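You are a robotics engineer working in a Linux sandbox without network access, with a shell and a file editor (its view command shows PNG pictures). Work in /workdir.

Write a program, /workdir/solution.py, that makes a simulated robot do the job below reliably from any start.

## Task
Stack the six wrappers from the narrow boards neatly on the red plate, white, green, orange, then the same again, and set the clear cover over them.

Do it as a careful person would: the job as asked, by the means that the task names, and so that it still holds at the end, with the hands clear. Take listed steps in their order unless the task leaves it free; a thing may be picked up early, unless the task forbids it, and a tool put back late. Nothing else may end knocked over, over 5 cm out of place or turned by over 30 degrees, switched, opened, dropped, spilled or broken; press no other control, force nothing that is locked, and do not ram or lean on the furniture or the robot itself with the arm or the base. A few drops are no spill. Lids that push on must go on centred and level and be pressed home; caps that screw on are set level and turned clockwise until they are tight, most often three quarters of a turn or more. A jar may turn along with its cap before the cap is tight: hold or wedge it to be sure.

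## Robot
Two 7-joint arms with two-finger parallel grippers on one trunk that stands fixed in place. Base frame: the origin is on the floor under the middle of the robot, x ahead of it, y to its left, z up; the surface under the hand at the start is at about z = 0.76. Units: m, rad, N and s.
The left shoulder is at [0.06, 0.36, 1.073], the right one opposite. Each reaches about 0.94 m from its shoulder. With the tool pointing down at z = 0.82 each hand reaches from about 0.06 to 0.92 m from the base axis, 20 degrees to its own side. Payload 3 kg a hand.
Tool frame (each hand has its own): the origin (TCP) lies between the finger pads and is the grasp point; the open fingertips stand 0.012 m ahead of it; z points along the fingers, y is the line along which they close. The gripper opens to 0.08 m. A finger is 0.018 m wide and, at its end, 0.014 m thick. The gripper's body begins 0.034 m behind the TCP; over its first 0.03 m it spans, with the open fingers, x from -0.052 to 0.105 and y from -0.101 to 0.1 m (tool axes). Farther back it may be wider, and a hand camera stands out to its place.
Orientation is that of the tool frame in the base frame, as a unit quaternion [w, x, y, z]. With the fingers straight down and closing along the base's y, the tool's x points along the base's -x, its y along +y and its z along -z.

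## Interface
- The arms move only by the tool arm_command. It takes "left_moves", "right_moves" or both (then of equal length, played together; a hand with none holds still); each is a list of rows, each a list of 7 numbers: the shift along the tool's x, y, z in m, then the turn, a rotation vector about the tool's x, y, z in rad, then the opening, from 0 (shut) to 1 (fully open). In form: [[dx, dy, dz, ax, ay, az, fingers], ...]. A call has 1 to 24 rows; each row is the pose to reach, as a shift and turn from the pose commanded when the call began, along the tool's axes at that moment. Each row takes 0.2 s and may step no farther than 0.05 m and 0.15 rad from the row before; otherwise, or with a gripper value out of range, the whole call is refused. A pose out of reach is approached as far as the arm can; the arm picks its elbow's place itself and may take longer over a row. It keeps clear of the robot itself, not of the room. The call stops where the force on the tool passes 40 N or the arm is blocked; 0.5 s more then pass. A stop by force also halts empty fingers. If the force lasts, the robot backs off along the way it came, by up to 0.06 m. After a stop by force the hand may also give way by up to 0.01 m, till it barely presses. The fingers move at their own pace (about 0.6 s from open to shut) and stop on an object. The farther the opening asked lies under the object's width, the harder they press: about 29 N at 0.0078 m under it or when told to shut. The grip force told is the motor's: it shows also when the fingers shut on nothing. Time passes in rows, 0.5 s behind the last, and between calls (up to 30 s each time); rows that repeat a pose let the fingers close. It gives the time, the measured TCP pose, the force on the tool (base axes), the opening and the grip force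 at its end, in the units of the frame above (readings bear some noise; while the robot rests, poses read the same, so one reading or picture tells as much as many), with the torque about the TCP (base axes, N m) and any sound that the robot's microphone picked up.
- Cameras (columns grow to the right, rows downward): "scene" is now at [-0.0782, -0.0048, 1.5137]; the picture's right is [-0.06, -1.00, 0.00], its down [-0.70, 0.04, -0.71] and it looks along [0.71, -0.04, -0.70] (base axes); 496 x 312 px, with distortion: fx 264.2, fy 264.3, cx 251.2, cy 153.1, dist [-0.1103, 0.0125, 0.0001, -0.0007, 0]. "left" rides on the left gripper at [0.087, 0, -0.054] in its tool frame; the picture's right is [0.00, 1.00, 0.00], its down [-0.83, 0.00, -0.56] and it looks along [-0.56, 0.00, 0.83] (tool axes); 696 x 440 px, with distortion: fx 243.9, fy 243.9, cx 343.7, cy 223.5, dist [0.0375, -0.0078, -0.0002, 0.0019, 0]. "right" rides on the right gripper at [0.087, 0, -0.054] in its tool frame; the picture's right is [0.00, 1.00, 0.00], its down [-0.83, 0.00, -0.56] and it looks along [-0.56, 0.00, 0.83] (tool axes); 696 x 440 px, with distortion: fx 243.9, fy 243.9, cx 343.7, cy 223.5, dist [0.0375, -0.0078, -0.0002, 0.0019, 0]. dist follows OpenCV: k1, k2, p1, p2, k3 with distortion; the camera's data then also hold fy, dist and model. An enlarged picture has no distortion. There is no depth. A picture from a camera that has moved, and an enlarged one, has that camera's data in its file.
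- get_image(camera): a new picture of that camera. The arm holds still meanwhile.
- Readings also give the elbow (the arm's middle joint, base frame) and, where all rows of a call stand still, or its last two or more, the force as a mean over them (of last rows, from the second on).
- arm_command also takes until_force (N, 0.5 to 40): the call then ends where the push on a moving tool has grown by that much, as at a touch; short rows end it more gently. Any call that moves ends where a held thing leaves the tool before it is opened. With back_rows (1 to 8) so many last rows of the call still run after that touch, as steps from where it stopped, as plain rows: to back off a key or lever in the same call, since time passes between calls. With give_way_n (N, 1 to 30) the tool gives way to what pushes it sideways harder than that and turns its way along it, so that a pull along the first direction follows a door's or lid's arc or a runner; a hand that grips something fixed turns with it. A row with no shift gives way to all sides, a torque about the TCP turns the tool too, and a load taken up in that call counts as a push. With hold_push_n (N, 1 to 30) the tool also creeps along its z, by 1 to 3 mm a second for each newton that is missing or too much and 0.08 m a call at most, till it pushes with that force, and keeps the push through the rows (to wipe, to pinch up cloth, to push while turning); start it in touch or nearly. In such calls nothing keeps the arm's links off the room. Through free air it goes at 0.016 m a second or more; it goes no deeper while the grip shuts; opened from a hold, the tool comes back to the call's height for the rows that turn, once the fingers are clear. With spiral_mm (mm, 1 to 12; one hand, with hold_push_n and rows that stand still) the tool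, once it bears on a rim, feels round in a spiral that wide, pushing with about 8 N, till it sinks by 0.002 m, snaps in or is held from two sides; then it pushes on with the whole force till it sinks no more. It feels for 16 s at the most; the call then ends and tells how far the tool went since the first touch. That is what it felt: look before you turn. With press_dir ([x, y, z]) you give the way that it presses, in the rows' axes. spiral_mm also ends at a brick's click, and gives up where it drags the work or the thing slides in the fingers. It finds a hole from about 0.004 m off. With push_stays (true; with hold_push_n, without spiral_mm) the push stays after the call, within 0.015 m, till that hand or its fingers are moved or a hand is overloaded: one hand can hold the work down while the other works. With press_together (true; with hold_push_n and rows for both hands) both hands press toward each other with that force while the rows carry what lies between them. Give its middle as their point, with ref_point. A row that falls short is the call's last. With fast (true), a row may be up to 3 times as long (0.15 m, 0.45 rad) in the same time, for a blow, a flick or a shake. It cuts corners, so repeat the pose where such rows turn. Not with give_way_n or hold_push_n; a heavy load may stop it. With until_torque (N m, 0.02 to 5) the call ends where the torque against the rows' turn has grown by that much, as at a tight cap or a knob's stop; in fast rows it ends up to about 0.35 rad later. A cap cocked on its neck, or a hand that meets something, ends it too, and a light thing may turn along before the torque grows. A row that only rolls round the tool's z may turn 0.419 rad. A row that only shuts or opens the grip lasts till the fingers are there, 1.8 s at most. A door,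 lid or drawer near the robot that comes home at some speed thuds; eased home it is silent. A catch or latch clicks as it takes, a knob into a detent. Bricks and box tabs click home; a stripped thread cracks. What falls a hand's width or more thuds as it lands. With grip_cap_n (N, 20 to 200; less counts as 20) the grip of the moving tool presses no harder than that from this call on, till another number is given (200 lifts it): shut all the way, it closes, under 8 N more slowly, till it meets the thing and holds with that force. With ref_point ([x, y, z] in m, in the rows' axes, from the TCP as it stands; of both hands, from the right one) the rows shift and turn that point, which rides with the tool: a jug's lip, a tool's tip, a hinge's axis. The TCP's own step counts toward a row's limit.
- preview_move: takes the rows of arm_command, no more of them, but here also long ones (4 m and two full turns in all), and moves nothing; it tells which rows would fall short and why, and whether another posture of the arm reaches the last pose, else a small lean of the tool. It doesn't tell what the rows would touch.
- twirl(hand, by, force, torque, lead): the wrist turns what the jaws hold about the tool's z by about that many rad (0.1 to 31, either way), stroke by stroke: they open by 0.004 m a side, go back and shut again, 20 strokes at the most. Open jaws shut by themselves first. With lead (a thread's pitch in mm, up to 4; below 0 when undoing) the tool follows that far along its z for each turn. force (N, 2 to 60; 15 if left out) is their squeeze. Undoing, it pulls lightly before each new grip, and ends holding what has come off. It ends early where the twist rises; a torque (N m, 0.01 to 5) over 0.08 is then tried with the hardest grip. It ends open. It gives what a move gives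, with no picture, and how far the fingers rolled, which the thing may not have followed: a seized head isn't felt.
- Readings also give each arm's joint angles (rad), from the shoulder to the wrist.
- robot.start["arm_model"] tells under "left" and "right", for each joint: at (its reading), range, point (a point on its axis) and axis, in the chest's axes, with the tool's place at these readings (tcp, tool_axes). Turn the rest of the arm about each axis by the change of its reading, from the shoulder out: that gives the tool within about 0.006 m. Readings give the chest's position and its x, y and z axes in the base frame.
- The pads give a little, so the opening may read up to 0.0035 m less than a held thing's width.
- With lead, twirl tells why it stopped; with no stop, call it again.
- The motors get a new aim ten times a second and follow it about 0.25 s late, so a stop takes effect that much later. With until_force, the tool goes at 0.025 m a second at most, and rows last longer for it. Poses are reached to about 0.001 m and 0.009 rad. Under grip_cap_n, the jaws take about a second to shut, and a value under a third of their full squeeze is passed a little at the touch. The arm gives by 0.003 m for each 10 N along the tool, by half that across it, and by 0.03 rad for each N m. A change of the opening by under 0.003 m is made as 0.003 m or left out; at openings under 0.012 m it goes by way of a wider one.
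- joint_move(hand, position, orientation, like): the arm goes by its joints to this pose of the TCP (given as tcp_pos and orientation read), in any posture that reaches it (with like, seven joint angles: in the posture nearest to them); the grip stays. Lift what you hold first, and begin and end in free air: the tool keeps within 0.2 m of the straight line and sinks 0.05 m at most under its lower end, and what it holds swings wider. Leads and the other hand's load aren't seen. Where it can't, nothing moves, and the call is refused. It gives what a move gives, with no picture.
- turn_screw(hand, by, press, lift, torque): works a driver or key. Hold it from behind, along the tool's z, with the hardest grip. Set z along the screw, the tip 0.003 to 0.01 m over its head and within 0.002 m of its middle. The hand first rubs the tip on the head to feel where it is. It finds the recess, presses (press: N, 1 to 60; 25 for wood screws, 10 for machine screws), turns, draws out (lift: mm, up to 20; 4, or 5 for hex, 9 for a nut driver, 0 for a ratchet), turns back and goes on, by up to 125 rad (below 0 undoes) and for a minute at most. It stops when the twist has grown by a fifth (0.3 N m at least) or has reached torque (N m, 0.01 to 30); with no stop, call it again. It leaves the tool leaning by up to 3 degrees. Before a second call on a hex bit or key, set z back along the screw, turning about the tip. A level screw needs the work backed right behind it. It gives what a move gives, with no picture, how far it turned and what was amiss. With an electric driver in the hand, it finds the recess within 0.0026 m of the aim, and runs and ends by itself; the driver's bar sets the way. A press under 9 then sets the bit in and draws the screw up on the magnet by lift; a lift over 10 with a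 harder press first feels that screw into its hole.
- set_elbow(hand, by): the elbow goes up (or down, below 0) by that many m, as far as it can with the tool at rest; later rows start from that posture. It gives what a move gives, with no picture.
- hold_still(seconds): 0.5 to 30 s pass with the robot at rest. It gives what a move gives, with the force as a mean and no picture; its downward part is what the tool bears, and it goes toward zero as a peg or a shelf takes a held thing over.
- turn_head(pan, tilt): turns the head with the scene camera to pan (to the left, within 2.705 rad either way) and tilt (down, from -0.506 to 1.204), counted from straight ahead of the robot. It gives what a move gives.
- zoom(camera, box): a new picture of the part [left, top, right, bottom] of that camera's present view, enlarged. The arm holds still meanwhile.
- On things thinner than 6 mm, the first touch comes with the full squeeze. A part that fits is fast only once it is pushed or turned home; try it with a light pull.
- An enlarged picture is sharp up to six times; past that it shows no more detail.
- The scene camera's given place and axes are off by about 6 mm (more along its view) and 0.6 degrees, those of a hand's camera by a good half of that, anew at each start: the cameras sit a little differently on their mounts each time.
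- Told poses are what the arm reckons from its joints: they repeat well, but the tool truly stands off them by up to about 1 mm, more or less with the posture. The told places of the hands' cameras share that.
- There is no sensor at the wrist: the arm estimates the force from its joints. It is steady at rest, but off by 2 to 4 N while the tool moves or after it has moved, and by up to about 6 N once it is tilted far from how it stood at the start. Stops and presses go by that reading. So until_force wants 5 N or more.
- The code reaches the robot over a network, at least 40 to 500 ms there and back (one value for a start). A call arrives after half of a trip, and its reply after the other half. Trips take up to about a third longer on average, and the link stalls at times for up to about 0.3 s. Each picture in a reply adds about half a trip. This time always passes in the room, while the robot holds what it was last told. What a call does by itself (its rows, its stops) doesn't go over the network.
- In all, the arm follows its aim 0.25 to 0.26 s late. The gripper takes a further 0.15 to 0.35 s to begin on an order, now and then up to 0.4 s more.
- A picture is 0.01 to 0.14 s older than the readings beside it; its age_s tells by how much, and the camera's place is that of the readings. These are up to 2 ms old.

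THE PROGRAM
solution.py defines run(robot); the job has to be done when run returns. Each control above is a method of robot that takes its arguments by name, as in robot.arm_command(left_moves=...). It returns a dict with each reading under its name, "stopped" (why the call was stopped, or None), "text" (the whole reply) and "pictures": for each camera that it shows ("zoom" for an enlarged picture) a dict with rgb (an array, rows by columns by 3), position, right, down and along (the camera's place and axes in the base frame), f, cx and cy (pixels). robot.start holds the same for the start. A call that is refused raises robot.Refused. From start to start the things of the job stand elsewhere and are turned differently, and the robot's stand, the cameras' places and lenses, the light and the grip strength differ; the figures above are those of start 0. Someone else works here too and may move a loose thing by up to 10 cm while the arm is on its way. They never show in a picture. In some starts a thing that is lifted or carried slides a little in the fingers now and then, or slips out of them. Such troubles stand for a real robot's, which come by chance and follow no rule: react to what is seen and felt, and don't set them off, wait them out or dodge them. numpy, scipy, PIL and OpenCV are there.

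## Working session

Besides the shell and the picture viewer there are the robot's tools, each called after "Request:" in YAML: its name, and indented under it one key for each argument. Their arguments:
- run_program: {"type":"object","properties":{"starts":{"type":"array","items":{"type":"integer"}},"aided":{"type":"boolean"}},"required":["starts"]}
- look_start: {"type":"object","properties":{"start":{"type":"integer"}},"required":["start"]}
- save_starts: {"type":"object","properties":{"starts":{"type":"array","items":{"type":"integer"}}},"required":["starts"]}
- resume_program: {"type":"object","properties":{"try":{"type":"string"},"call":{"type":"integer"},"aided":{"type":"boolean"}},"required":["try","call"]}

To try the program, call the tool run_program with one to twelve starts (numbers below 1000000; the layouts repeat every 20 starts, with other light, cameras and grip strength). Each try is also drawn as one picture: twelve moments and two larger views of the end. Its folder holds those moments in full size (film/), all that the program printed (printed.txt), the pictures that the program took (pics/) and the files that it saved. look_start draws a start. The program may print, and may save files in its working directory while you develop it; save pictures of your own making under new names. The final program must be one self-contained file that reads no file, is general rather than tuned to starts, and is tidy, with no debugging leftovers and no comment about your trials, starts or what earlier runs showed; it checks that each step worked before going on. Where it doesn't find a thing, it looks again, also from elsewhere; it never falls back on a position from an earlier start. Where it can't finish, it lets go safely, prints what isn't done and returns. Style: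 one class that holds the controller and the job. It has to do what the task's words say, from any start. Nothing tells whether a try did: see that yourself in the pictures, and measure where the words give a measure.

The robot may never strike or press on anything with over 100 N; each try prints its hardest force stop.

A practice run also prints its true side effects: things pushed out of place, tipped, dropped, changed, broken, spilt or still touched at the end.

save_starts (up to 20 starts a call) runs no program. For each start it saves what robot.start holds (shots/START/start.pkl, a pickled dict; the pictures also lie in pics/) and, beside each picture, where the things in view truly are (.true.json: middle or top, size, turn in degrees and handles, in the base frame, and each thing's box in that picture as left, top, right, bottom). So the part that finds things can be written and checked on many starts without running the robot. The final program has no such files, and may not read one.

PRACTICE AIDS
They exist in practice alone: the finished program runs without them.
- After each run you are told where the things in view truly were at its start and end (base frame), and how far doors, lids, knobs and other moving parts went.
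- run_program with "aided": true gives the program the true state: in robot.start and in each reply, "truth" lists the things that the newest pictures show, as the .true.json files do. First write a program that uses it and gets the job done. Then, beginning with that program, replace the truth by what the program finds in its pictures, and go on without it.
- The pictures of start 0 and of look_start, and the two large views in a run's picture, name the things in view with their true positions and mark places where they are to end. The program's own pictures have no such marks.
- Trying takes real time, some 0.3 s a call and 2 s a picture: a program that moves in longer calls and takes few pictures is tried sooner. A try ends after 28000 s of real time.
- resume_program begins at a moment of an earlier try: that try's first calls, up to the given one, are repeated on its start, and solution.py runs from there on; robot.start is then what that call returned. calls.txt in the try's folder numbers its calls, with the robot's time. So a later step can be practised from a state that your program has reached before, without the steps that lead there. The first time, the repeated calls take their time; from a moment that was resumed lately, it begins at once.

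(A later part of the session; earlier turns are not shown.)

Request:
run_program:
  starts: [400,422,443,464,486,508,530,553,574,596,617,639]

```text
start 400: the program ran to its end; ended at 289 s after 172 calls; force stops 0; side effects: none; picture: runs/036_start400/film.png
truly, at the start (base frame, m): white wrapper middle [0.553, 0.208, 0.78], its own corners [[0.588, 0.189, 0.781], [0.572, 0.243, 0.781], [0.518, 0.227, 0.78], [0.533, 0.172, 0.78]], 100% lying open; white wrapper middle [0.578, -0.499, 0.78], its own corners [[0.602, -0.532, 0.781], [0.609, -0.475, 0.781], [0.554, -0.468, 0.78], [0.546, -0.524, 0.78]], 100% lying open; green wrapper middle [0.582, 0.107, 0.78], its own corners [[0.618, 0.088, 0.781], [0.601, 0.141, 0.781], [0.546, 0.127, 0.78], [0.563, 0.073, 0.78]], 100% lying open; green wrapper middle [0.592, -0.395, 0.78], its own corners [[0.615, -0.426, 0.781], [0.624, -0.371, 0.781], [0.568, -0.364, 0.78], [0.559, -0.42, 0.78]], 100% lying open; orange wrapper middle [0.524, 0.309, 0.78], its own corners [[0.559, 0.29, 0.781], [0.543, 0.344, 0.781], [0.49, 0.328, 0.78], [0.504, 0.273, 0.78]], 100% lying open; orange wrapper middle [0.606, -0.291, 0.78], its own corners [[0.63, -0.323, 0.781], [0.637, -0.267, 0.781], [0.581, -0.259, 0.78], [0.574, -0.315, 0.78]], 100% lying open; clear cover middle [0.855, 0.135, 0.788], turned -107.0 degrees; red plate middle [0.642, -0.111, 0.77], turned 179.0 degrees; narrow board middle [0.565, 0.212, 0.77], turned -74.0 degrees; narrow board middle [0.604, -0.397, 0.77], turned -98.0 degrees; dumpling middle [0.906, -0.083, 0.772]; dumpling middle [0.922, -0.152, 0.774]
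truly, at the end (base frame, m): green wrapper middle [0.644, -0.115, 0.774], its own corners [[0.647, -0.156, 0.774], [0.683, -0.112, 0.774], [0.641, -0.074, 0.774], [0.605, -0.118, 0.774]], 100% lying open; orange wrapper middle [0.648, -0.112, 0.776], its own corners [[0.681, -0.134, 0.776], [0.67, -0.079, 0.775], [0.615, -0.091, 0.776], [0.626, -0.146, 0.776]], 100% lying open; clear cover middle [0.647, -0.113, 0.797], turned -130.0 degrees; red plate middle [0.642, -0.111, 0.77], turned 179.0 degrees; narrow board middle [0.604, -0.397, 0.77], turned -98.0 degrees; filling paddle middle [0.909, -0.686, 0.851], turned 96.0 degrees; narrow board middle [0.565, 0.212, 0.77], turned -74.0 degrees
truly, parts that move: second roller swivel turns from 0 (shut) to 360 (open) degrees: 0 at the start, 0 to 0 on the way, 0 at the end
Done: six wrappers are stacked on the plate under the cover.

start 422: the program ran to its end; ended at 367 s after 172 calls; force stops 0; side effects: none; picture: runs/036_start422/film.png
truly, at the start (base frame, m): white wrapper middle [0.501, -0.021, 0.78], its own corners [[0.533, -0.046, 0.781], [0.526, 0.01, 0.781], [0.47, 0.003, 0.78], [0.476, -0.054, 0.78]], 100% lying open; white wrapper middle [0.536, -0.736, 0.78], its own corners [[0.568, -0.761, 0.781], [0.56, -0.705, 0.781], [0.504, -0.712, 0.78], [0.512, -0.768, 0.78]], 100% lying open; green wrapper middle [0.514, -0.126, 0.78], its own corners [[0.546, -0.151, 0.781], [0.538, -0.095, 0.781], [0.481, -0.1, 0.78], [0.489, -0.157, 0.78]], 100% lying open; green wrapper middle [0.521, -0.632, 0.78], its own corners [[0.553, -0.656, 0.781], [0.546, -0.6, 0.781], [0.49, -0.609, 0.78], [0.496, -0.665, 0.78]], 100% lying open; orange wrapper middle [0.489, 0.083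, 0.78], its own corners [[0.52, 0.058, 0.781], [0.514, 0.115, 0.781], [0.458, 0.107, 0.78], [0.464, 0.051, 0.78]], 100% lying open; orange wrapper middle [0.507, -0.528, 0.78], its own corners [[0.539, -0.552, 0.781], [0.531, -0.497, 0.781], [0.474, -0.504, 0.78], [0.483, -0.56, 0.78]], 100% lying open; clear cover middle [0.698, -0.091, 0.788], turned 174.0 degrees; red plate middle [0.618, -0.292, 0.77], turned 178.0 degrees; narrow board middle [0.514, -0.02, 0.77], turned -83.0 degrees
truly, at the end (base frame, m): white wrapper middle [0.618, -0.291, 0.769], its own corners [[0.649, -0.315, 0.769], [0.643, -0.26, 0.769], [0.587, -0.267, 0.769], [0.593, -0.323, 0.769]], 100% lying open; green wrapper middle [0.613, -0.294, 0.774], its own corners [[0.643, -0.321, 0.774], [0.639, -0.265, 0.774], [0.583, -0.266, 0.774], [0.586, -0.323, 0.775]], 100% lying open; green wrapper middle [0.614, -0.292, 0.77], its own corners [[0.645, -0.316, 0.77], [0.638, -0.26, 0.77], [0.583, -0.268, 0.77], [0.588, -0.325, 0.77]], 100% lying open; orange wrapper middle [0.613, -0.292, 0.771], its own corners [[0.645, -0.317, 0.771], [0.638, -0.261, 0.771], [0.583, -0.268, 0.771], [0.588, -0.324, 0.771]], 100% lying open; orange wrapper middle [0.615, -0.293, 0.776], its own corners [[0.646, -0.319, 0.776], [0.641, -0.263, 0.776], [0.584, -0.266, 0.776], [0.589, -0.323, 0.776]], 100% lying open; clear cover middle [0.613, -0.291, 0.797], turned 158.0 degrees; red plate middle [0.618, -0.291, 0.77], turned 177.0 degrees; narrow board middle [0.534, -0.63, 0.77], turned -82.0 degrees; dumpling middle [0.891, -0.558, 0.774]; finished dumpling wrapper middle [0.875, -0.635, 0.761], its own corners [[0.905, -0.664, 0.761], [0.903, -0.607, 0.761], [0.845, -0.605, 0.761], [0.847, -0.663, 0.761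]], 100% lying open; dumpling middle [0.879, -0.489, 0.773]; dumpling middle [0.879, -0.422, 0.774]; dumpling middle [0.926, -0.553, 0.775]; dumpling middle [0.915, -0.482, 0.774]; finished dumpling wrapper middle [0.917, -0.655, 0.761], its own corners [[0.944, -0.685, 0.761], [0.944, -0.622, 0.761], [0.886, -0.63, 0.762], [0.886, -0.683, 0.761]], 100% lying open; dumpling middle [0.872, -0.352, 0.774]
truly, parts that move: second roller swivel turns from 0 (shut) to 360 (open) degrees: 0 at the start, 0 to 0 on the way, 0 at the end
Done: six wrappers are stacked on the plate under the cover.

start 443: the program ran to its end; ended at 263 s after 162 calls; force stops 0; side effects: none; picture: runs/036_start443/film.png
truly, at the start (base frame, m): white wrapper middle [0.644, 0.205, 0.78], its own corners [[0.662, 0.169, 0.781], [0.679, 0.223, 0.781], [0.626, 0.24, 0.78], [0.607, 0.186, 0.78]], 100% lying open; white wrapper middle [0.702, -0.533, 0.78], its own corners [[0.727, -0.564, 0.781], [0.732, -0.508, 0.781], [0.676, -0.502, 0.78], [0.671, -0.558, 0.78]], 100% lying open; green wrapper middle [0.612, 0.105, 0.78], its own corners [[0.63, 0.069, 0.781], [0.646, 0.123, 0.781], [0.593, 0.141, 0.78], [0.576, 0.087, 0.78]], 100% lying open; green wrapper middle [0.712, -0.428, 0.78], its own corners [[0.737, -0.459, 0.781], [0.743, -0.403, 0.781], [0.687, -0.398, 0.78], [0.68, -0.455, 0.78]], 100% lying open; orange wrapper middle [0.676, 0.305, 0.78], its own corners [[0.694, 0.269, 0.781], [0.712, 0.323, 0.781], [0.658, 0.339, 0.78], [0.64, 0.286, 0.78]], 100% lying open; orange wrapper middle [0.722, -0.324, 0.78], its own corners [[0.747, -0.355, 0.781], [0.752, -0.299, 0.781], [0.696, -0.292, 0.78], [0.691, -0.349, 0.78]], 100% lying open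; clear cover middle [0.855, 0.2, 0.788], turned 113.0 degrees; red plate middle [0.671, -0.101, 0.77], turned 79.0 degrees; narrow board middle [0.656, 0.201, 0.77], turned -108.0 degrees; narrow board middle [0.725, -0.43, 0.77], turned -96.0 degrees
truly, at the end (base frame, m): white wrapper middle [0.671, -0.101, 0.773], its own corners [[0.677, -0.141, 0.773], [0.71, -0.095, 0.773], [0.664, -0.062, 0.773], [0.63, -0.108, 0.773]], 100% lying open; white wrapper middle [0.673, -0.101, 0.769], its own corners [[0.71, -0.118, 0.769], [0.689, -0.065, 0.769], [0.637, -0.085, 0.769], [0.657, -0.137, 0.769]], 100% lying open; green wrapper middle [0.67, -0.103, 0.774], its own corners [[0.708, -0.119, 0.774], [0.685, -0.067, 0.774], [0.632, -0.087, 0.774], [0.655, -0.14, 0.774]], 100% lying open; green wrapper middle [0.673, -0.102, 0.77], its own corners [[0.709, -0.118, 0.77], [0.688, -0.065, 0.77], [0.637, -0.087, 0.77], [0.656, -0.141, 0.77]], 100% lying open; orange wrapper middle [0.671, -0.105, 0.776], its own corners [[0.675, -0.145, 0.776], [0.711, -0.101, 0.776], [0.667, -0.067, 0.776], [0.63, -0.109, 0.776]], 100% lying open; orange wrapper middle [0.671, -0.103, 0.772], its own corners [[0.708, -0.119, 0.771], [0.686, -0.067, 0.771], [0.634, -0.087, 0.772], [0.656, -0.14, 0.771]], 100% lying open; clear cover middle [0.67, -0.107, 0.797], turned 87.0 degrees; red plate middle [0.671, -0.101, 0.77], turned 79.0 degrees; narrow board middle [0.725, -0.43, 0.77], turned -96.0 degrees
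truly, parts that move: second roller swivel turns from 0 (shut) to 360 (open) degrees: 0 at the start, 0 to 0 on the way, 0 at the end
Done: six wrappers are stacked on the plate under the cover.

start 464: the program ran to its end; ended at 282 s after 162 calls; force stops 0; side effects: none; picture: runs/036_start464/film.png
truly, at the start (base frame, m): white wrapper middle [0.459, 0.099, 0.78], its own corners [[0.486, 0.071, 0.781], [0.488, 0.127, 0.781], [0.432, 0.128, 0.78], [0.429, 0.071, 0.78]], 100% lying open; white wrapper middle [0.468, -0.621, 0.78], its own corners [[0.495, -0.651, 0.781], [0.497, -0.595, 0.781], [0.441, -0.591, 0.78], [0.438, -0.647, 0.78]], 100% lying open; green wrapper middle [0.457, -0.005, 0.78], its own corners [[0.484, -0.035, 0.781], [0.484, 0.021, 0.781], [0.428, 0.024, 0.78], [0.428, -0.033, 0.78]], 100% lying open; green wrapper middle [0.474, -0.516, 0.78], its own corners [[0.5, -0.545, 0.781], [0.505, -0.489, 0.781], [0.449, -0.487, 0.78], [0.443, -0.543, 0.78]], 100% lying open; orange wrapper middle [0.461, 0.204, 0.78], its own corners [[0.489, 0.176, 0.781], [0.49, 0.232, 0.781], [0.434, 0.233, 0.78], [0.432, 0.176, 0.78]], 100% lying open; orange wrapper middle [0.481, -0.411, 0.78], its own corners [[0.508, -0.441, 0.781], [0.51, -0.385, 0.781], [0.454, -0.38, 0.78], [0.451, -0.437, 0.78]], 100% lying open; clear cover middle [0.673, 0.046, 0.788], turned -23.0 degrees; red plate middle [0.507, -0.192, 0.77], turned -91.0 degrees; dumpling middle [0.806, -0.183, 0.772]; dumpling middle [0.822, -0.251, 0.774]; dumpling middle [0.842, -0.173, 0.772]; dumpling middle [0.856, -0.243, 0.774]; dumpling middle [0.829, -0.322, 0.774]; dumpling middle [0.878, -0.177, 0.773]; narrow board middle [0.472, 0.099,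 0.77], turned -91.0 degrees; dumpling middle [0.891, -0.247, 0.774]
truly, at the end (base frame, m): white wrapper middle [0.508, -0.191, 0.769], its own corners [[0.544, -0.207, 0.769], [0.524, -0.154, 0.769], [0.471, -0.175, 0.769], [0.491, -0.228, 0.769]], 100% lying open; green wrapper middle [0.507, -0.191, 0.774], its own corners [[0.543, -0.208, 0.774], [0.524, -0.155, 0.774], [0.472, -0.175, 0.774], [0.49, -0.229, 0.774]], 100% lying open; orange wrapper middle [0.507, -0.192, 0.771], its own corners [[0.542, -0.21, 0.771], [0.525, -0.156, 0.771], [0.472, -0.175, 0.771], [0.488, -0.228, 0.771]], 100% lying open; orange wrapper middle [0.503, -0.191, 0.776], its own corners [[0.539, -0.207, 0.776], [0.519, -0.155, 0.776], [0.465, -0.174, 0.776], [0.487, -0.227, 0.776]], 100% lying open; clear cover middle [0.504, -0.189, 0.797], turned -47.0 degrees; red plate middle [0.507, -0.192, 0.77], turned -91.0 degrees; narrow board middle [0.487, -0.517, 0.77], turned -94.0 degrees; filling paddle middle [0.809, -0.786, 0.851], turned 96.0 degrees; finished dumpling wrapper middle [0.826, -0.534, 0.761], its own corners [[0.855, -0.564, 0.761], [0.853, -0.507, 0.761], [0.795, -0.504, 0.761], [0.797, -0.563, 0.761]], 100% lying open; dumpling middle [0.841, -0.458, 0.774]; finished dumpling wrapper middle [0.867, -0.555, 0.761], its own corners [[0.894, -0.585, 0.761], [0.894, -0.522, 0.761], [0.836, -0.529, 0.762], [0.836, -0.583, 0.761]], 100% lying open; dumpling middle [0.829, -0.389, 0.773]; dumpling middle [0.877, -0.452, 0.775]; dumpling middle [0.865, -0.382, 0.774]; paper napkin middle [0.921, -0.598, 0.761], its own corners [[0.982, -0.633, 0.76], [0.962, -0.541, 0.76], [0.866, -0.559, 0.76], [0.884, -0.652, 0.761]], 100% lying open; dumpling middle [0.912, -0.457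, 0.773]
truly, parts that move: second roller swivel turns from 0 (shut) to 360 (open) degrees: 0 at the start, 0 to 0 on the way, 0 at the end
Done: six wrappers are stacked on the plate under the cover.

start 486: the program ran to its end; ended at 283 s after 162 calls; force stops 0; side effects: none; picture: runs/036_start486/film.png
truly, at the start (base frame, m): white wrapper middle [0.632, 0.089, 0.78], its own corners [[0.657, 0.058, 0.781], [0.663, 0.114, 0.781], [0.607, 0.12, 0.78], [0.601, 0.063, 0.78]], 100% lying open; white wrapper middle [0.642, -0.625, 0.78], its own corners [[0.663, -0.66, 0.781], [0.675, -0.604, 0.781], [0.621, -0.591, 0.78], [0.608, -0.646, 0.78]], 100% lying open; green wrapper middle [0.621, -0.015, 0.78], its own corners [[0.647, -0.047, 0.781], [0.651, 0.009, 0.781], [0.595, 0.017, 0.78], [0.591, -0.04, 0.78]], 100% lying open; green wrapper middle [0.665, -0.523, 0.78], its own corners [[0.686, -0.556, 0.781], [0.699, -0.501, 0.781], [0.645, -0.49, 0.78], [0.63, -0.545, 0.78]], 100% lying open; orange wrapper middle [0.643, 0.193, 0.78], its own corners [[0.668, 0.162, 0.781], [0.675, 0.219, 0.781], [0.619, 0.224, 0.78], [0.612, 0.168, 0.78]], 100% lying open; orange wrapper middle [0.689, -0.42, 0.78], its own corners [[0.71, -0.454, 0.781], [0.722, -0.4, 0.781], [0.667, -0.386, 0.78], [0.655, -0.442, 0.78]], 100% lying open; clear cover middle [0.894, 0.096, 0.788], turned -113.0 degrees; red plate middle [0.655, -0.194, 0.77], turned -90.0 degrees; narrow board middle [0.645, 0.088, 0.77], turned -96.0 degrees; narrow board middle [0.678, -0.526, 0.77], turned -103.0 degrees
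truly, at the end (base frame, m): white wrapper middle [0.656, -0.195, 0.773], its own corners [[0.69, -0.215, 0.773], [0.677, -0.161, 0.773], [0.622, -0.174, 0.773], [0.635, -0.229, 0.773]], 100% lying open; green wrapper middle [0.657, -0.194, 0.774], its own corners [[0.691, -0.215, 0.774], [0.677, -0.161, 0.774], [0.621, -0.173, 0.774], [0.636, -0.228, 0.774]], 100% lying open; orange wrapper middle [0.659, -0.193, 0.776], its own corners [[0.685, -0.224, 0.776], [0.69, -0.167, 0.776], [0.634, -0.164, 0.776], [0.628, -0.22, 0.776]], 100% lying open; orange wrapper middle [0.654, -0.195, 0.772], its own corners [[0.688, -0.216, 0.771], [0.674, -0.162, 0.772], [0.619, -0.175, 0.771], [0.634, -0.23, 0.771]], 100% lying open; clear cover middle [0.659, -0.191, 0.797], turned -138.0 degrees; red plate middle [0.655, -0.194, 0.77], turned -90.0 degrees; narrow board middle [0.678, -0.526, 0.77], turned -103.0 degrees
Done: six wrappers are stacked on the plate under the cover.

start 508: the program ran to its end; ended at 322 s after 170 calls; force stops 0; side effects: none; picture: runs/036_start508/film.png
truly, at the start (base frame, m): white wrapper middle [0.682, 0.172, 0.78], its own corners [[0.719, 0.157, 0.781], [0.696, 0.209, 0.781], [0.645, 0.186, 0.78], [0.667, 0.134, 0.78]], 100% lying open; white wrapper middle [0.665, -0.574, 0.78], its own corners [[0.691, -0.606, 0.781], [0.695, -0.549, 0.781], [0.64, -0.543, 0.78], [0.634, -0.599, 0.78]], 100% lying open; green wrapper middle [0.724, 0.076, 0.78], its own corners [[0.762, 0.061, 0.781], [0.738, 0.112, 0.781], [0.686, 0.091, 0.78], [0.71, 0.039, 0.78]], 100% lying open; green wrapper middle [0.675, -0.47, 0.78], its own corners [[0.7, -0.5, 0.781], [0.706, -0.444, 0.781], [0.65, -0.439, 0.78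], [0.643, -0.496, 0.78]], 100% lying open; orange wrapper middle [0.64, 0.268, 0.78], its own corners [[0.677, 0.253, 0.781], [0.654, 0.305, 0.781], [0.603, 0.282, 0.78], [0.625, 0.23, 0.78]], 100% lying open; orange wrapper middle [0.685, -0.365, 0.78], its own corners [[0.711, -0.396, 0.781], [0.716, -0.34, 0.781], [0.66, -0.334, 0.78], [0.655, -0.39, 0.78]], 100% lying open; clear cover middle [0.9, 0.215, 0.788], turned 33.0 degrees; red plate middle [0.717, -0.156, 0.77], turned -95.0 degrees; narrow board middle [0.694, 0.177, 0.77], turned -66.0 degrees; narrow board middle [0.688, -0.471, 0.77], turned -96.0 degrees
truly, at the end (base frame, m): white wrapper middle [0.723, -0.156, 0.773], its own corners [[0.758, -0.174, 0.773], [0.742, -0.121, 0.773], [0.688, -0.137, 0.773], [0.704, -0.192, 0.773]], 100% lying open; green wrapper middle [0.72, -0.155, 0.77], its own corners [[0.755, -0.174, 0.77], [0.74, -0.12, 0.77], [0.686, -0.137, 0.77], [0.701, -0.192, 0.77]], 100% lying open; orange wrapper middle [0.725, -0.154, 0.776], its own corners [[0.759, -0.174, 0.776], [0.744, -0.119, 0.776], [0.691, -0.135, 0.776], [0.704, -0.19, 0.776]], 100% lying open; clear cover middle [0.721, -0.15, 0.797], turned 6.0 degrees; red plate middle [0.717, -0.156, 0.77], turned -95.0 degrees; narrow board middle [0.688, -0.471, 0.77], turned -96.0 degrees
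Done: six wrappers are stacked on the plate under the cover.

start 530: the program ran to its end; ended at 317 s after 154 calls; force stops 0; side effects: none; picture: runs/036_start530/film.png
truly, at the start (base frame, m): white wrapper middle [0.47, 0.137, 0.78], its own corners [[0.491, 0.104, 0.781], [0.503, 0.159, 0.781], [0.448, 0.171, 0.78], [0.435, 0.115, 0.78]], 100% lying open; white wrapper middle [0.478, -0.572, 0.78], its own corners [[0.5, -0.607, 0.781], [0.511, -0.551, 0.781], [0.456, -0.539, 0.78], [0.444, -0.594, 0.78]], 100% lying open; green wrapper middle [0.447, 0.035, 0.78], its own corners [[0.469, 0.001, 0.781], [0.48, 0.056, 0.781], [0.425, 0.07, 0.78], [0.414, 0.014, 0.78]], 100% lying open; green wrapper middle [0.499, -0.47, 0.78], its own corners [[0.521, -0.503, 0.781], [0.533, -0.448, 0.781], [0.478, -0.437, 0.78], [0.465, -0.492, 0.78]], 100% lying open; orange wrapper middle [0.492, 0.24, 0.78], its own corners [[0.514, 0.206, 0.781], [0.526, 0.262, 0.781], [0.471, 0.273, 0.78], [0.458, 0.218, 0.78]], 100% lying open; orange wrapper middle [0.521, -0.367, 0.78], its own corners [[0.543, -0.401, 0.781], [0.554, -0.346, 0.781], [0.499, -0.333, 0.78], [0.488, -0.389, 0.78]], 100% lying open; clear cover middle [0.654, 0.094, 0.788], turned -119.0 degrees; red plate middle [0.495, -0.147, 0.77], turned -91.0 degrees; narrow board middle [0.482, 0.135, 0.77], turned -102.0 degrees; dumpling middle [0.806, -0.133, 0.772]; dumpling middle [0.822, -0.202, 0.774]; dumpling middle [0.842, -0.124, 0.772]; dumpling middle [0.829, -0.272, 0.774]; dumpling middle [0.856, -0.193, 0.774]; narrow board middle [0.512, -0.472, 0.77], turned -102.0 degrees; dumpling middle [0.829, -0.339, 0.773]
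truly, at the end (base frame, m): white wrapper middle [0.5, -0.15, 0.773], its own corners [[0.538, -0.165, 0.773], [0.515, -0.113, 0.773], [0.463, -0.135, 0.773], [0.485, -0.187, 0.773]], 100% lying open; green wrapper middle [0.5, -0.15, 0.774], its own corners [[0.537, -0.164, 0.774], [0.513, -0.112, 0.774], [0.463, -0.137, 0.774], [0.486, -0.189, 0.774]], 100% lying open; orange wrapper middle [0.5, -0.149, 0.772], its own corners [[0.538, -0.162, 0.771], [0.514, -0.111, 0.771], [0.464, -0.136, 0.771], [0.487, -0.187, 0.771]], 100% lying open; orange wrapper middle [0.497, -0.153, 0.776], its own corners [[0.534, -0.166, 0.776], [0.51, -0.116, 0.776], [0.458, -0.139, 0.776], [0.483, -0.19, 0.776]], 100% lying open; clear cover middle [0.497, -0.148, 0.797], turned -147.0 degrees; red plate middle [0.495, -0.147, 0.77], turned -91.0 degrees; narrow board middle [0.512, -0.472, 0.77], turned -102.0 degrees; filling paddle middle [0.809, -0.736, 0.851], turned 96.0 degrees; finished dumpling wrapper middle [0.825, -0.485, 0.761], its own corners [[0.855, -0.514, 0.761], [0.853, -0.457, 0.761], [0.795, -0.455, 0.761], [0.797, -0.513, 0.761]], 100% lying open; finished dumpling wrapper middle [0.867, -0.505, 0.761], its own corners [[0.894, -0.535, 0.761], [0.894, -0.472, 0.761], [0.836, -0.48, 0.762], [0.836, -0.533, 0.761]], 100% lying open; dumpling middle [0.841, -0.408, 0.774]; second roller swivel middle [0.723, -0.875, 0.781], turned to 0.0 degrees (shut 0.0, open 360.0); full basin of greens middle [0.906, -0.726, 0.805], turned 90.0 degrees; dumpling middle [0.876, -0.403, 0.775]; dumpling middle [0.829, -0.339, 0.773]; paper napkin middle [0.921, -0.548, 0.761], its own corners [[0.982, -0.583, 0.76], [0.962, -0.491, 0.76], [0.866, -0.509, 0.76], [0.884, -0.602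, 0.761]], 100% lying open
truly, parts that move: second roller swivel turns from 0 (shut) to 360 (open) degrees: 0 at the start, 0 to 0 on the way, 0 at the end
Done: six wrappers are stacked on the plate under the cover.

start 553: the program ran to its end; ended at 320 s after 162 calls; force stops 0; side effects: none; picture: runs/036_start553/film.png
truly, at the start (base frame, m): white wrapper middle [0.594, 0.014, 0.78], its own corners [[0.618, -0.018, 0.781], [0.626, 0.037, 0.781], [0.571, 0.046, 0.78], [0.561, -0.01, 0.78]], 100% lying open; white wrapper middle [0.69, -0.712, 0.78], its own corners [[0.723, -0.735, 0.781], [0.713, -0.679, 0.781], [0.658, -0.689, 0.78], [0.667, -0.744, 0.78]], 100% lying open; green wrapper middle [0.578, -0.09, 0.78], its own corners [[0.602, -0.123, 0.781], [0.609, -0.067, 0.781], [0.554, -0.057, 0.78], [0.547, -0.113, 0.78]], 100% lying open; green wrapper middle [0.673, -0.608, 0.78], its own corners [[0.704, -0.631, 0.781], [0.696, -0.575, 0.781], [0.641, -0.585, 0.78], [0.649, -0.642, 0.78]], 100% lying open; orange wrapper middle [0.61, 0.118, 0.78], its own corners [[0.634, 0.085, 0.781], [0.642, 0.142, 0.781], [0.587, 0.149, 0.78], [0.577, 0.093, 0.78]], 100% lying open; orange wrapper middle [0.655, -0.504, 0.78], its own corners [[0.688, -0.528, 0.781], [0.678, -0.473, 0.781], [0.622, -0.481, 0.78], [0.632, -0.537, 0.78]], 100% lying open; clear cover middle [0.863, 0.011, 0.788], turned 141.0 degrees; red plate middle [0.648, -0.298, 0.77], turned -84.0 degrees; narrow board middle [0.607, 0.012, 0.77], turned -99.0 degrees
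truly, at the end (base frame, m): green wrapper middle [0.65, -0.298, 0.77], its own corners [[0.679, -0.326, 0.77], [0.676, -0.27, 0.77], [0.619, -0.27, 0.77], [0.623, -0.327, 0.77]], 100% lying open; green wrapper middle [0.651, -0.298, 0.774], its own corners [[0.682, -0.322, 0.774], [0.675, -0.266, 0.774], [0.62, -0.275, 0.774], [0.626, -0.331, 0.774]], 100% lying open; orange wrapper middle [0.653, -0.299, 0.776], its own corners [[0.682, -0.326, 0.776], [0.681, -0.27, 0.776], [0.625, -0.272, 0.776], [0.624, -0.328, 0.776]], 100% lying open; orange wrapper middle [0.65, -0.298, 0.772], its own corners [[0.681, -0.324, 0.771], [0.676, -0.269, 0.771], [0.619, -0.272, 0.772], [0.625, -0.328, 0.772]], 100% lying open; clear cover middle [0.654, -0.294, 0.797], turned 117.0 degrees; red plate middle [0.648, -0.298, 0.77], turned -85.0 degrees; narrow board middle [0.685, -0.606, 0.77], turned -80.0 degrees
truly, parts that move: second roller swivel turns from 0 (shut) to 360 (open) degrees: 0 at the start, 0 to 0 on the way, 0 at the end
Done: six wrappers are stacked on the plate under the cover.

start 574: the program ran to its end; ended at 368 s after 188 calls; force stops 0; side effects: none; picture: runs/036_start574/film.png
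truly, at the start (base frame, m): white wrapper middle [0.449, 0.159, 0.78], its own corners [[0.48, 0.134, 0.781], [0.474, 0.19, 0.781], [0.418, 0.183, 0.78], [0.424, 0.127, 0.78]], 100% lying open; white wrapper middle [0.478, -0.591, 0.78], its own corners [[0.508, -0.618, 0.781], [0.504, -0.562, 0.781], [0.448, -0.565, 0.78], [0.451, -0.621, 0.78]], 100% lying open; green wrapper middle [0.461, 0.055, 0.78], its own corners [[0.493, 0.029, 0.781], [0.485, 0.085, 0.781], [0.429, 0.08, 0.78], [0.437, 0.024, 0.78]], 100% lying open; green wrapper middle [0.472, -0.486, 0.78], its own corners [[0.501, -0.513, 0.781], [0.499, -0.456, 0.781], [0.443, -0.46, 0.78], [0.444, -0.517, 0.78]], 100% lying open; orange wrapper middle [0.437, 0.263, 0.78], its own corners [[0.468, 0.238, 0.781], [0.462, 0.295, 0.781], [0.406, 0.287, 0.78], [0.411, 0.231, 0.78]], 100% lying open; orange wrapper middle [0.466, -0.382, 0.78], its own corners [[0.496, -0.408, 0.781], [0.492, -0.352, 0.781], [0.436, -0.354, 0.78], [0.44, -0.411, 0.78]], 100% lying open; clear cover middle [0.684, 0.207, 0.788], turned 64.0 degrees; red plate middle [0.476, -0.169, 0.77], turned -91.0 degrees; narrow board middle [0.462, 0.16, 0.77], turned -83.0 degrees; dumpling middle [0.806, -0.133, 0.772]; dumpling middle [0.822, -0.202, 0.774]; dumpling middle [0.842, -0.124, 0.772]; dumpling middle [0.829, -0.272, 0.774]; dumpling middle [0.856, -0.193, 0.774]; dumpling middle [0.878, -0.128, 0.773]; dumpling middle [0.866, -0.264, 0.772]
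truly, at the end (base frame, m): white wrapper middle [0.475, -0.17, 0.769], its own corners [[0.512, -0.184, 0.769], [0.49, -0.133, 0.769], [0.438, -0.156, 0.769], [0.46, -0.208, 0.769]], 100% lying open; green wrapper middle [0.475, -0.172, 0.77], its own corners [[0.468, -0.212, 0.77], [0.513, -0.179, 0.77], [0.482, -0.132, 0.77], [0.436, -0.166, 0.77]], 100% lying open; green wrapper middle [0.472, -0.176, 0.774], its own corners [[0.508, -0.19, 0.774], [0.486, -0.139, 0.775], [0.435, -0.162, 0.774], [0.457, -0.215, 0.774]], 100% lying open; orange wrapper middle [0.474, -0.173, 0.772], its own corners [[0.511, -0.188, 0.771], [0.49, -0.136, 0.772], [0.438, -0.159, 0.771], [0.459, -0.211, 0.771]], 100% lying open; orange wrapper middle [0.473, -0.174, 0.776], its own corners [[0.51, -0.19, 0.776], [0.488, -0.138, 0.776], [0.436, -0.159, 0.776], [0.458, -0.211, 0.776]], 100% lying open; clear cover middle [0.472, -0.172, 0.797], turned 18.0 degrees; red plate middle [0.476, -0.169, 0.77], turned -91.0 degrees; narrow board middle [0.485, -0.486, 0.77], turned -87.0 degrees; filling paddle middle [0.809, -0.736, 0.851], turned 96.0 degrees; finished dumpling wrapper middle [0.825, -0.485, 0.761], its own corners [[0.855, -0.514, 0.761], [0.853, -0.457, 0.761], [0.795, -0.455, 0.761], [0.797, -0.513, 0.761]], 100% lying open; finished dumpling wrapper middle [0.867, -0.505, 0.761], its own corners [[0.894, -0.535, 0.761], [0.894, -0.472, 0.761], [0.836, -0.48, 0.762], [0.836, -0.533, 0.761]], 100% lying open; dumpling middle [0.841, -0.408, 0.774]; full basin of greens middle [0.906, -0.726, 0.805], turned 90.0 degrees; dumpling middle [0.876, -0.403, 0.775]; dumpling middle [0.829, -0.339, 0.773]; paper napkin middle [0.921, -0.548, 0.761], its own corners [[0.982, -0.583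, 0.76], [0.962, -0.491, 0.76], [0.866, -0.509, 0.76], [0.884, -0.602, 0.761]], 100% lying open
truly, parts that move: second roller swivel turns from 0 (shut) to 360 (open) degrees: 0 at the start, 0 to 0 on the way, 0 at the end
Done: six wrappers are stacked on the plate under the cover.

start 596: the program ran to its end; ended at 279 s after 158 calls; force stops 0; side effects: none; picture: runs/036_start596/film.png
truly, at the start (base frame, m): white wrapper middle [0.492, 0.142, 0.78], its own corners [[0.525, 0.121, 0.781], [0.513, 0.175, 0.781], [0.459, 0.163, 0.78], [0.47, 0.107, 0.78]], 100% lying open; white wrapper middle [0.649, -0.573, 0.78], its own corners [[0.685, -0.591, 0.781], [0.667, -0.538, 0.781], [0.614, -0.555, 0.78], [0.631, -0.608, 0.78]], 100% lying open; green wrapper middle [0.515, 0.039, 0.78], its own corners [[0.549, 0.018, 0.781], [0.535, 0.072, 0.781], [0.48, 0.062, 0.78], [0.493, 0.006, 0.78]], 100% lying open; green wrapper middle [0.616, -0.473, 0.78], its own corners [[0.651, -0.491, 0.781], [0.635, -0.437, 0.781], [0.582, -0.455, 0.78], [0.598, -0.51, 0.78]], 100% lying open; orange wrapper middle [0.469, 0.244, 0.78], its own corners [[0.503, 0.223, 0.781], [0.491, 0.278, 0.781], [0.436, 0.265, 0.78], [0.447, 0.21, 0.78]], 100% lying open; orange wrapper middle [0.584, -0.373, 0.78], its own corners [[0.62, -0.391, 0.781], [0.602, -0.338, 0.781], [0.547, -0.355, 0.78], [0.566, -0.409, 0.78]], 100% lying open; clear cover middle [0.771, 0.089, 0.788], turned -109.0 degrees; red plate middle [0.583, -0.152, 0.77], turned -1.0 degrees; narrow board middle [0.505, 0.145, 0.77], turned -78.0 degrees; narrow board middle [0.629, -0.469, 0.77], turned -72.0 degrees; dumpling middle [0.872, -0.201, 0.774]; dumpling middle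 [0.856, -0.133, 0.772]; dumpling middle [0.879, -0.272, 0.774]; dumpling middle [0.879, -0.339, 0.773]; dumpling middle [0.906, -0.193, 0.774]; dumpling middle [0.892, -0.123, 0.772]
truly, at the end (base frame, m): white wrapper middle [0.583, -0.154, 0.773], its own corners [[0.62, -0.17, 0.773], [0.598, -0.118, 0.773], [0.547, -0.139, 0.773], [0.567, -0.192, 0.773]], 100% lying open; white wrapper middle [0.586, -0.151, 0.769], its own corners [[0.623, -0.167, 0.769], [0.602, -0.115, 0.769], [0.55, -0.135, 0.769], [0.57, -0.187, 0.769]], 100% lying open; green wrapper middle [0.581, -0.153, 0.774], its own corners [[0.58, -0.194, 0.774], [0.62, -0.154, 0.775], [0.582, -0.112, 0.774], [0.542, -0.152, 0.774]], 100% lying open; orange wrapper middle [0.586, -0.152, 0.776], its own corners [[0.622, -0.169, 0.776], [0.603, -0.116, 0.776], [0.551, -0.136, 0.776], [0.568, -0.189, 0.776]], 100% lying open; orange wrapper middle [0.583, -0.155, 0.772], its own corners [[0.62, -0.172, 0.771], [0.6, -0.119, 0.772], [0.546, -0.137, 0.772], [0.566, -0.191, 0.771]], 100% lying open; clear cover middle [0.584, -0.149, 0.797], turned -133.0 degrees; red plate middle [0.583, -0.152, 0.77], turned -1.0 degrees; narrow board middle [0.629, -0.469, 0.77], turned -72.0 degrees; filling paddle middle [0.859, -0.736, 0.851], turned 96.0 degrees; finished dumpling wrapper middle [0.876, -0.484, 0.761], its own corners [[0.905, -0.514, 0.761], [0.903, -0.457, 0.761], [0.845, -0.454, 0.761], [0.847, -0.513, 0.761]], 100% lying open; second roller swivel middle [0.773, -0.875, 0.781], turned to 0.0 degrees (shut 0.0, open 360.0); finished dumpling wrapper middle [0.917, -0.505, 0.761], its own corners [[0.944, -0.534, 0.761], [0.944, -0.472, 0.761], [0.886, -0.479, 0.762], [0.886, -0.533, 0.761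]], 100% lying open; dumpling middle [0.891, -0.408, 0.774]
truly, parts that move: second roller swivel turns from 0 (shut) to 360 (open) degrees: 0 at the start, 0 to 0 on the way, 0 at the end
Done: six wrappers are stacked on the plate under the cover.

start 617: the program ran to its end; ended at 281 s after 144 calls; force stops 0; side effects: none; picture: runs/036_start617/film.png
truly, at the start (base frame, m): white wrapper middle [0.571, 0.066, 0.78], its own corners [[0.592, 0.032, 0.781], [0.604, 0.087, 0.781], [0.55, 0.099, 0.78], [0.536, 0.044, 0.78]], 100% lying open; white wrapper middle [0.623, -0.658, 0.78], its own corners [[0.661, -0.673, 0.781], [0.638, -0.621, 0.781], [0.586, -0.643, 0.78], [0.608, -0.695, 0.78]], 100% lying open; green wrapper middle [0.548, -0.037, 0.78], its own corners [[0.57, -0.071, 0.781], [0.581, -0.016, 0.781], [0.526, -0.002, 0.78], [0.515, -0.058, 0.78]], 100% lying open; green wrapper middle [0.582, -0.561, 0.78], its own corners [[0.619, -0.576, 0.781], [0.597, -0.524, 0.781], [0.546, -0.546, 0.78], [0.567, -0.599, 0.78]], 100% lying open; orange wrapper middle [0.594, 0.168, 0.78], its own corners [[0.615, 0.134, 0.781], [0.628, 0.19, 0.781], [0.573, 0.201, 0.78], [0.559, 0.146, 0.78]], 100% lying open; orange wrapper middle [0.542, -0.464, 0.78], its own corners [[0.579, -0.479, 0.781], [0.556, -0.428, 0.781], [0.504, -0.449, 0.78], [0.527, -0.501, 0.78]], 100% lying open; clear cover middle [0.742, -0.02, 0.788], turned 73.0 degrees; red plate middle [0.59, -0.246, 0.77], turned -83.0 degrees; narrow board middle [0.584, 0.063, 0.77], turned -102.0 degrees; narrow board middle [0.594, -0.556, 0.77], turned -67.0 degrees
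truly, at the end (base frame, m): white wrapper middle [0.595, -0.248, 0.773], its own corners [[0.628, -0.27, 0.773], [0.618, -0.215, 0.773], [0.563, -0.225, 0.773], [0.572, -0.281, 0.773]], 100% lying open; green wrapper middle [0.593, -0.248, 0.774], its own corners [[0.626, -0.272, 0.774], [0.615, -0.217, 0.774], [0.559, -0.224, 0.774], [0.57, -0.28, 0.774]], 100% lying open; green wrapper middle [0.592, -0.247, 0.77], its own corners [[0.625, -0.269, 0.77], [0.615, -0.214, 0.77], [0.56, -0.225, 0.77], [0.569, -0.281, 0.77]], 100% lying open; orange wrapper middle [0.596, -0.247, 0.772], its own corners [[0.629, -0.269, 0.771], [0.618, -0.213, 0.771], [0.564, -0.225, 0.771], [0.573, -0.28, 0.771]], 100% lying open; orange wrapper middle [0.593, -0.247, 0.776], its own corners [[0.627, -0.269, 0.776], [0.615, -0.215, 0.776], [0.559, -0.224, 0.776], [0.571, -0.28, 0.776]], 100% lying open; clear cover middle [0.594, -0.244, 0.797], turned 58.0 degrees; red plate middle [0.59, -0.246, 0.77], turned -83.0 degrees; narrow board middle [0.594, -0.556, 0.77], turned -67.0 degrees; finished dumpling wrapper middle [0.926, -0.584, 0.761], its own corners [[0.955, -0.614, 0.761], [0.953, -0.557, 0.761], [0.896, -0.554, 0.761], [0.897, -0.613, 0.761]], 100% lying open; dumpling middle [0.941, -0.508, 0.774]; dumpling middle [0.929, -0.439, 0.773]; filling paddle middle [0.909, -0.836, 0.851], turned 96.0 degrees
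truly, parts that move: second roller swivel turns from 0 (shut) to 360 (open) degrees: 0 at the start, 0 to 0 on the way, 0 at the end
Done: six wrappers are stacked on the plate under the cover.

start 639: the program ran to its end; ended at 345 s after 173 calls; force stops 0; side effects: none; picture: runs/036_start639/film.png
truly, at the start (base frame, m): white wrapper middle [0.593, 0.128, 0.78], its own corners [[0.615, 0.094, 0.781], [0.627, 0.149, 0.781], [0.572, 0.161, 0.78], [0.559, 0.105, 0.78]], 100% lying open; white wrapper middle [0.668, -0.626, 0.78], its own corners [[0.691, -0.66, 0.781], [0.701, -0.604, 0.781], [0.646, -0.593, 0.78], [0.635, -0.649, 0.78]], 100% lying open; green wrapper middle [0.571, 0.025, 0.78], its own corners [[0.593, -0.009, 0.781], [0.604, 0.046, 0.781], [0.549, 0.06, 0.78], [0.538, 0.003, 0.78]], 100% lying open; green wrapper middle [0.688, -0.523, 0.78], its own corners [[0.71, -0.556, 0.781], [0.721, -0.5, 0.781], [0.666, -0.491, 0.78], [0.654, -0.546, 0.78]], 100% lying open; orange wrapper middle [0.615, 0.23, 0.78], its own corners [[0.637, 0.197, 0.781], [0.649, 0.252, 0.781], [0.594, 0.263, 0.78], [0.581, 0.208, 0.78]], 100% lying open; orange wrapper middle [0.708, -0.42, 0.78], its own corners [[0.73, -0.453, 0.781], [0.74, -0.398, 0.781], [0.685, -0.386, 0.78], [0.675, -0.442, 0.78]], 100% lying open; clear cover middle [0.769, 0.207, 0.788], turned 89.0 degrees; red plate middle [0.75, -0.213, 0.77], turned -176.0 degrees; narrow board middle [0.606, 0.125, 0.77], turned -102.0 degrees
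truly, at the end (base frame, m): white wrapper middle [0.754, -0.217, 0.773], its own corners [[0.787, -0.239, 0.773], [0.775, -0.184, 0.773], [0.721, -0.195, 0.773], [0.731, -0.251, 0.773]], 100% lying open; white wrapper middle [0.753, -0.214, 0.769], its own corners [[0.785, -0.238, 0.769], [0.776, -0.182, 0.769], [0.721, -0.19, 0.769], [0.729, -0.246, 0.769]], 100% lying open; green wrapper middle [0.756, -0.217, 0.774], its own corners [[0.789, -0.241, 0.774], [0.779, -0.186, 0.774], [0.723, -0.192, 0.774], [0.733, -0.249, 0.774]], 100% lying open; orange wrapper middle [0.756, -0.217, 0.776], its own corners [[0.778, -0.249, 0.776], [0.789, -0.194, 0.776], [0.734, -0.185, 0.776], [0.722, -0.24, 0.776]], 100% lying open; clear cover middle [0.756, -0.215, 0.797], turned 60.0 degrees; red plate middle [0.75, -0.213, 0.77], turned -176.0 degrees; narrow board middle [0.701, -0.526, 0.77], turned -101.0 degrees
Done: six wrappers are stacked on the plate under the cover.
```

```bash
cd /workdir && ls runs/036_start574 runs/036_start574/film; ls runs/036_start574/pics | tail -5; sed -n 150,160p runs/036_start574/calls.txt | cut -c1-200; grep -il "left the tool" runs/036_*/* 2>/dev/null; for d in runs/036_*; do echo $d $(grep -ci "stop" $d/calls.txt) $(grep -ci "refus" $d/calls.txt); done
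```

```text
runs/036_start574:
calls.txt
film
film.png
pics
printed.txt
solution.py

runs/036_start574/film:
00_0s.png
01_21s.png
02_39s.png
03_65s.png
04_83s.png
05_111s.png
06_135s.png
07_168s.png
08_198s.png
09_252s.png
10_298s.png
11_368s.png
208_left.png
220_right.json
220_right.png
222_right.json
222_right.png
150 303.3 s arm_command
151 304.3 s arm_command
152 306.9 s joint_move
153 308.9 s arm_command
154 309.1 s get_image
155 310.9 s arm_command
156 311.1 s get_image
157 312.6 s arm_command
158 314.7 s arm_command
159 316.8 s arm_command
160 318.2 s arm_command
runs/036_start400 0 0
runs/036_start422 0 0
runs/036_start443 0 0
runs/036_start464 0 0
runs/036_start486 0 0
runs/036_start508 0 0
runs/036_start530 0 0
runs/036_start553 0 0
runs/036_start574 0 0
runs/036_start596 0 0
runs/036_start617 0 0
runs/036_start639 0 0
```

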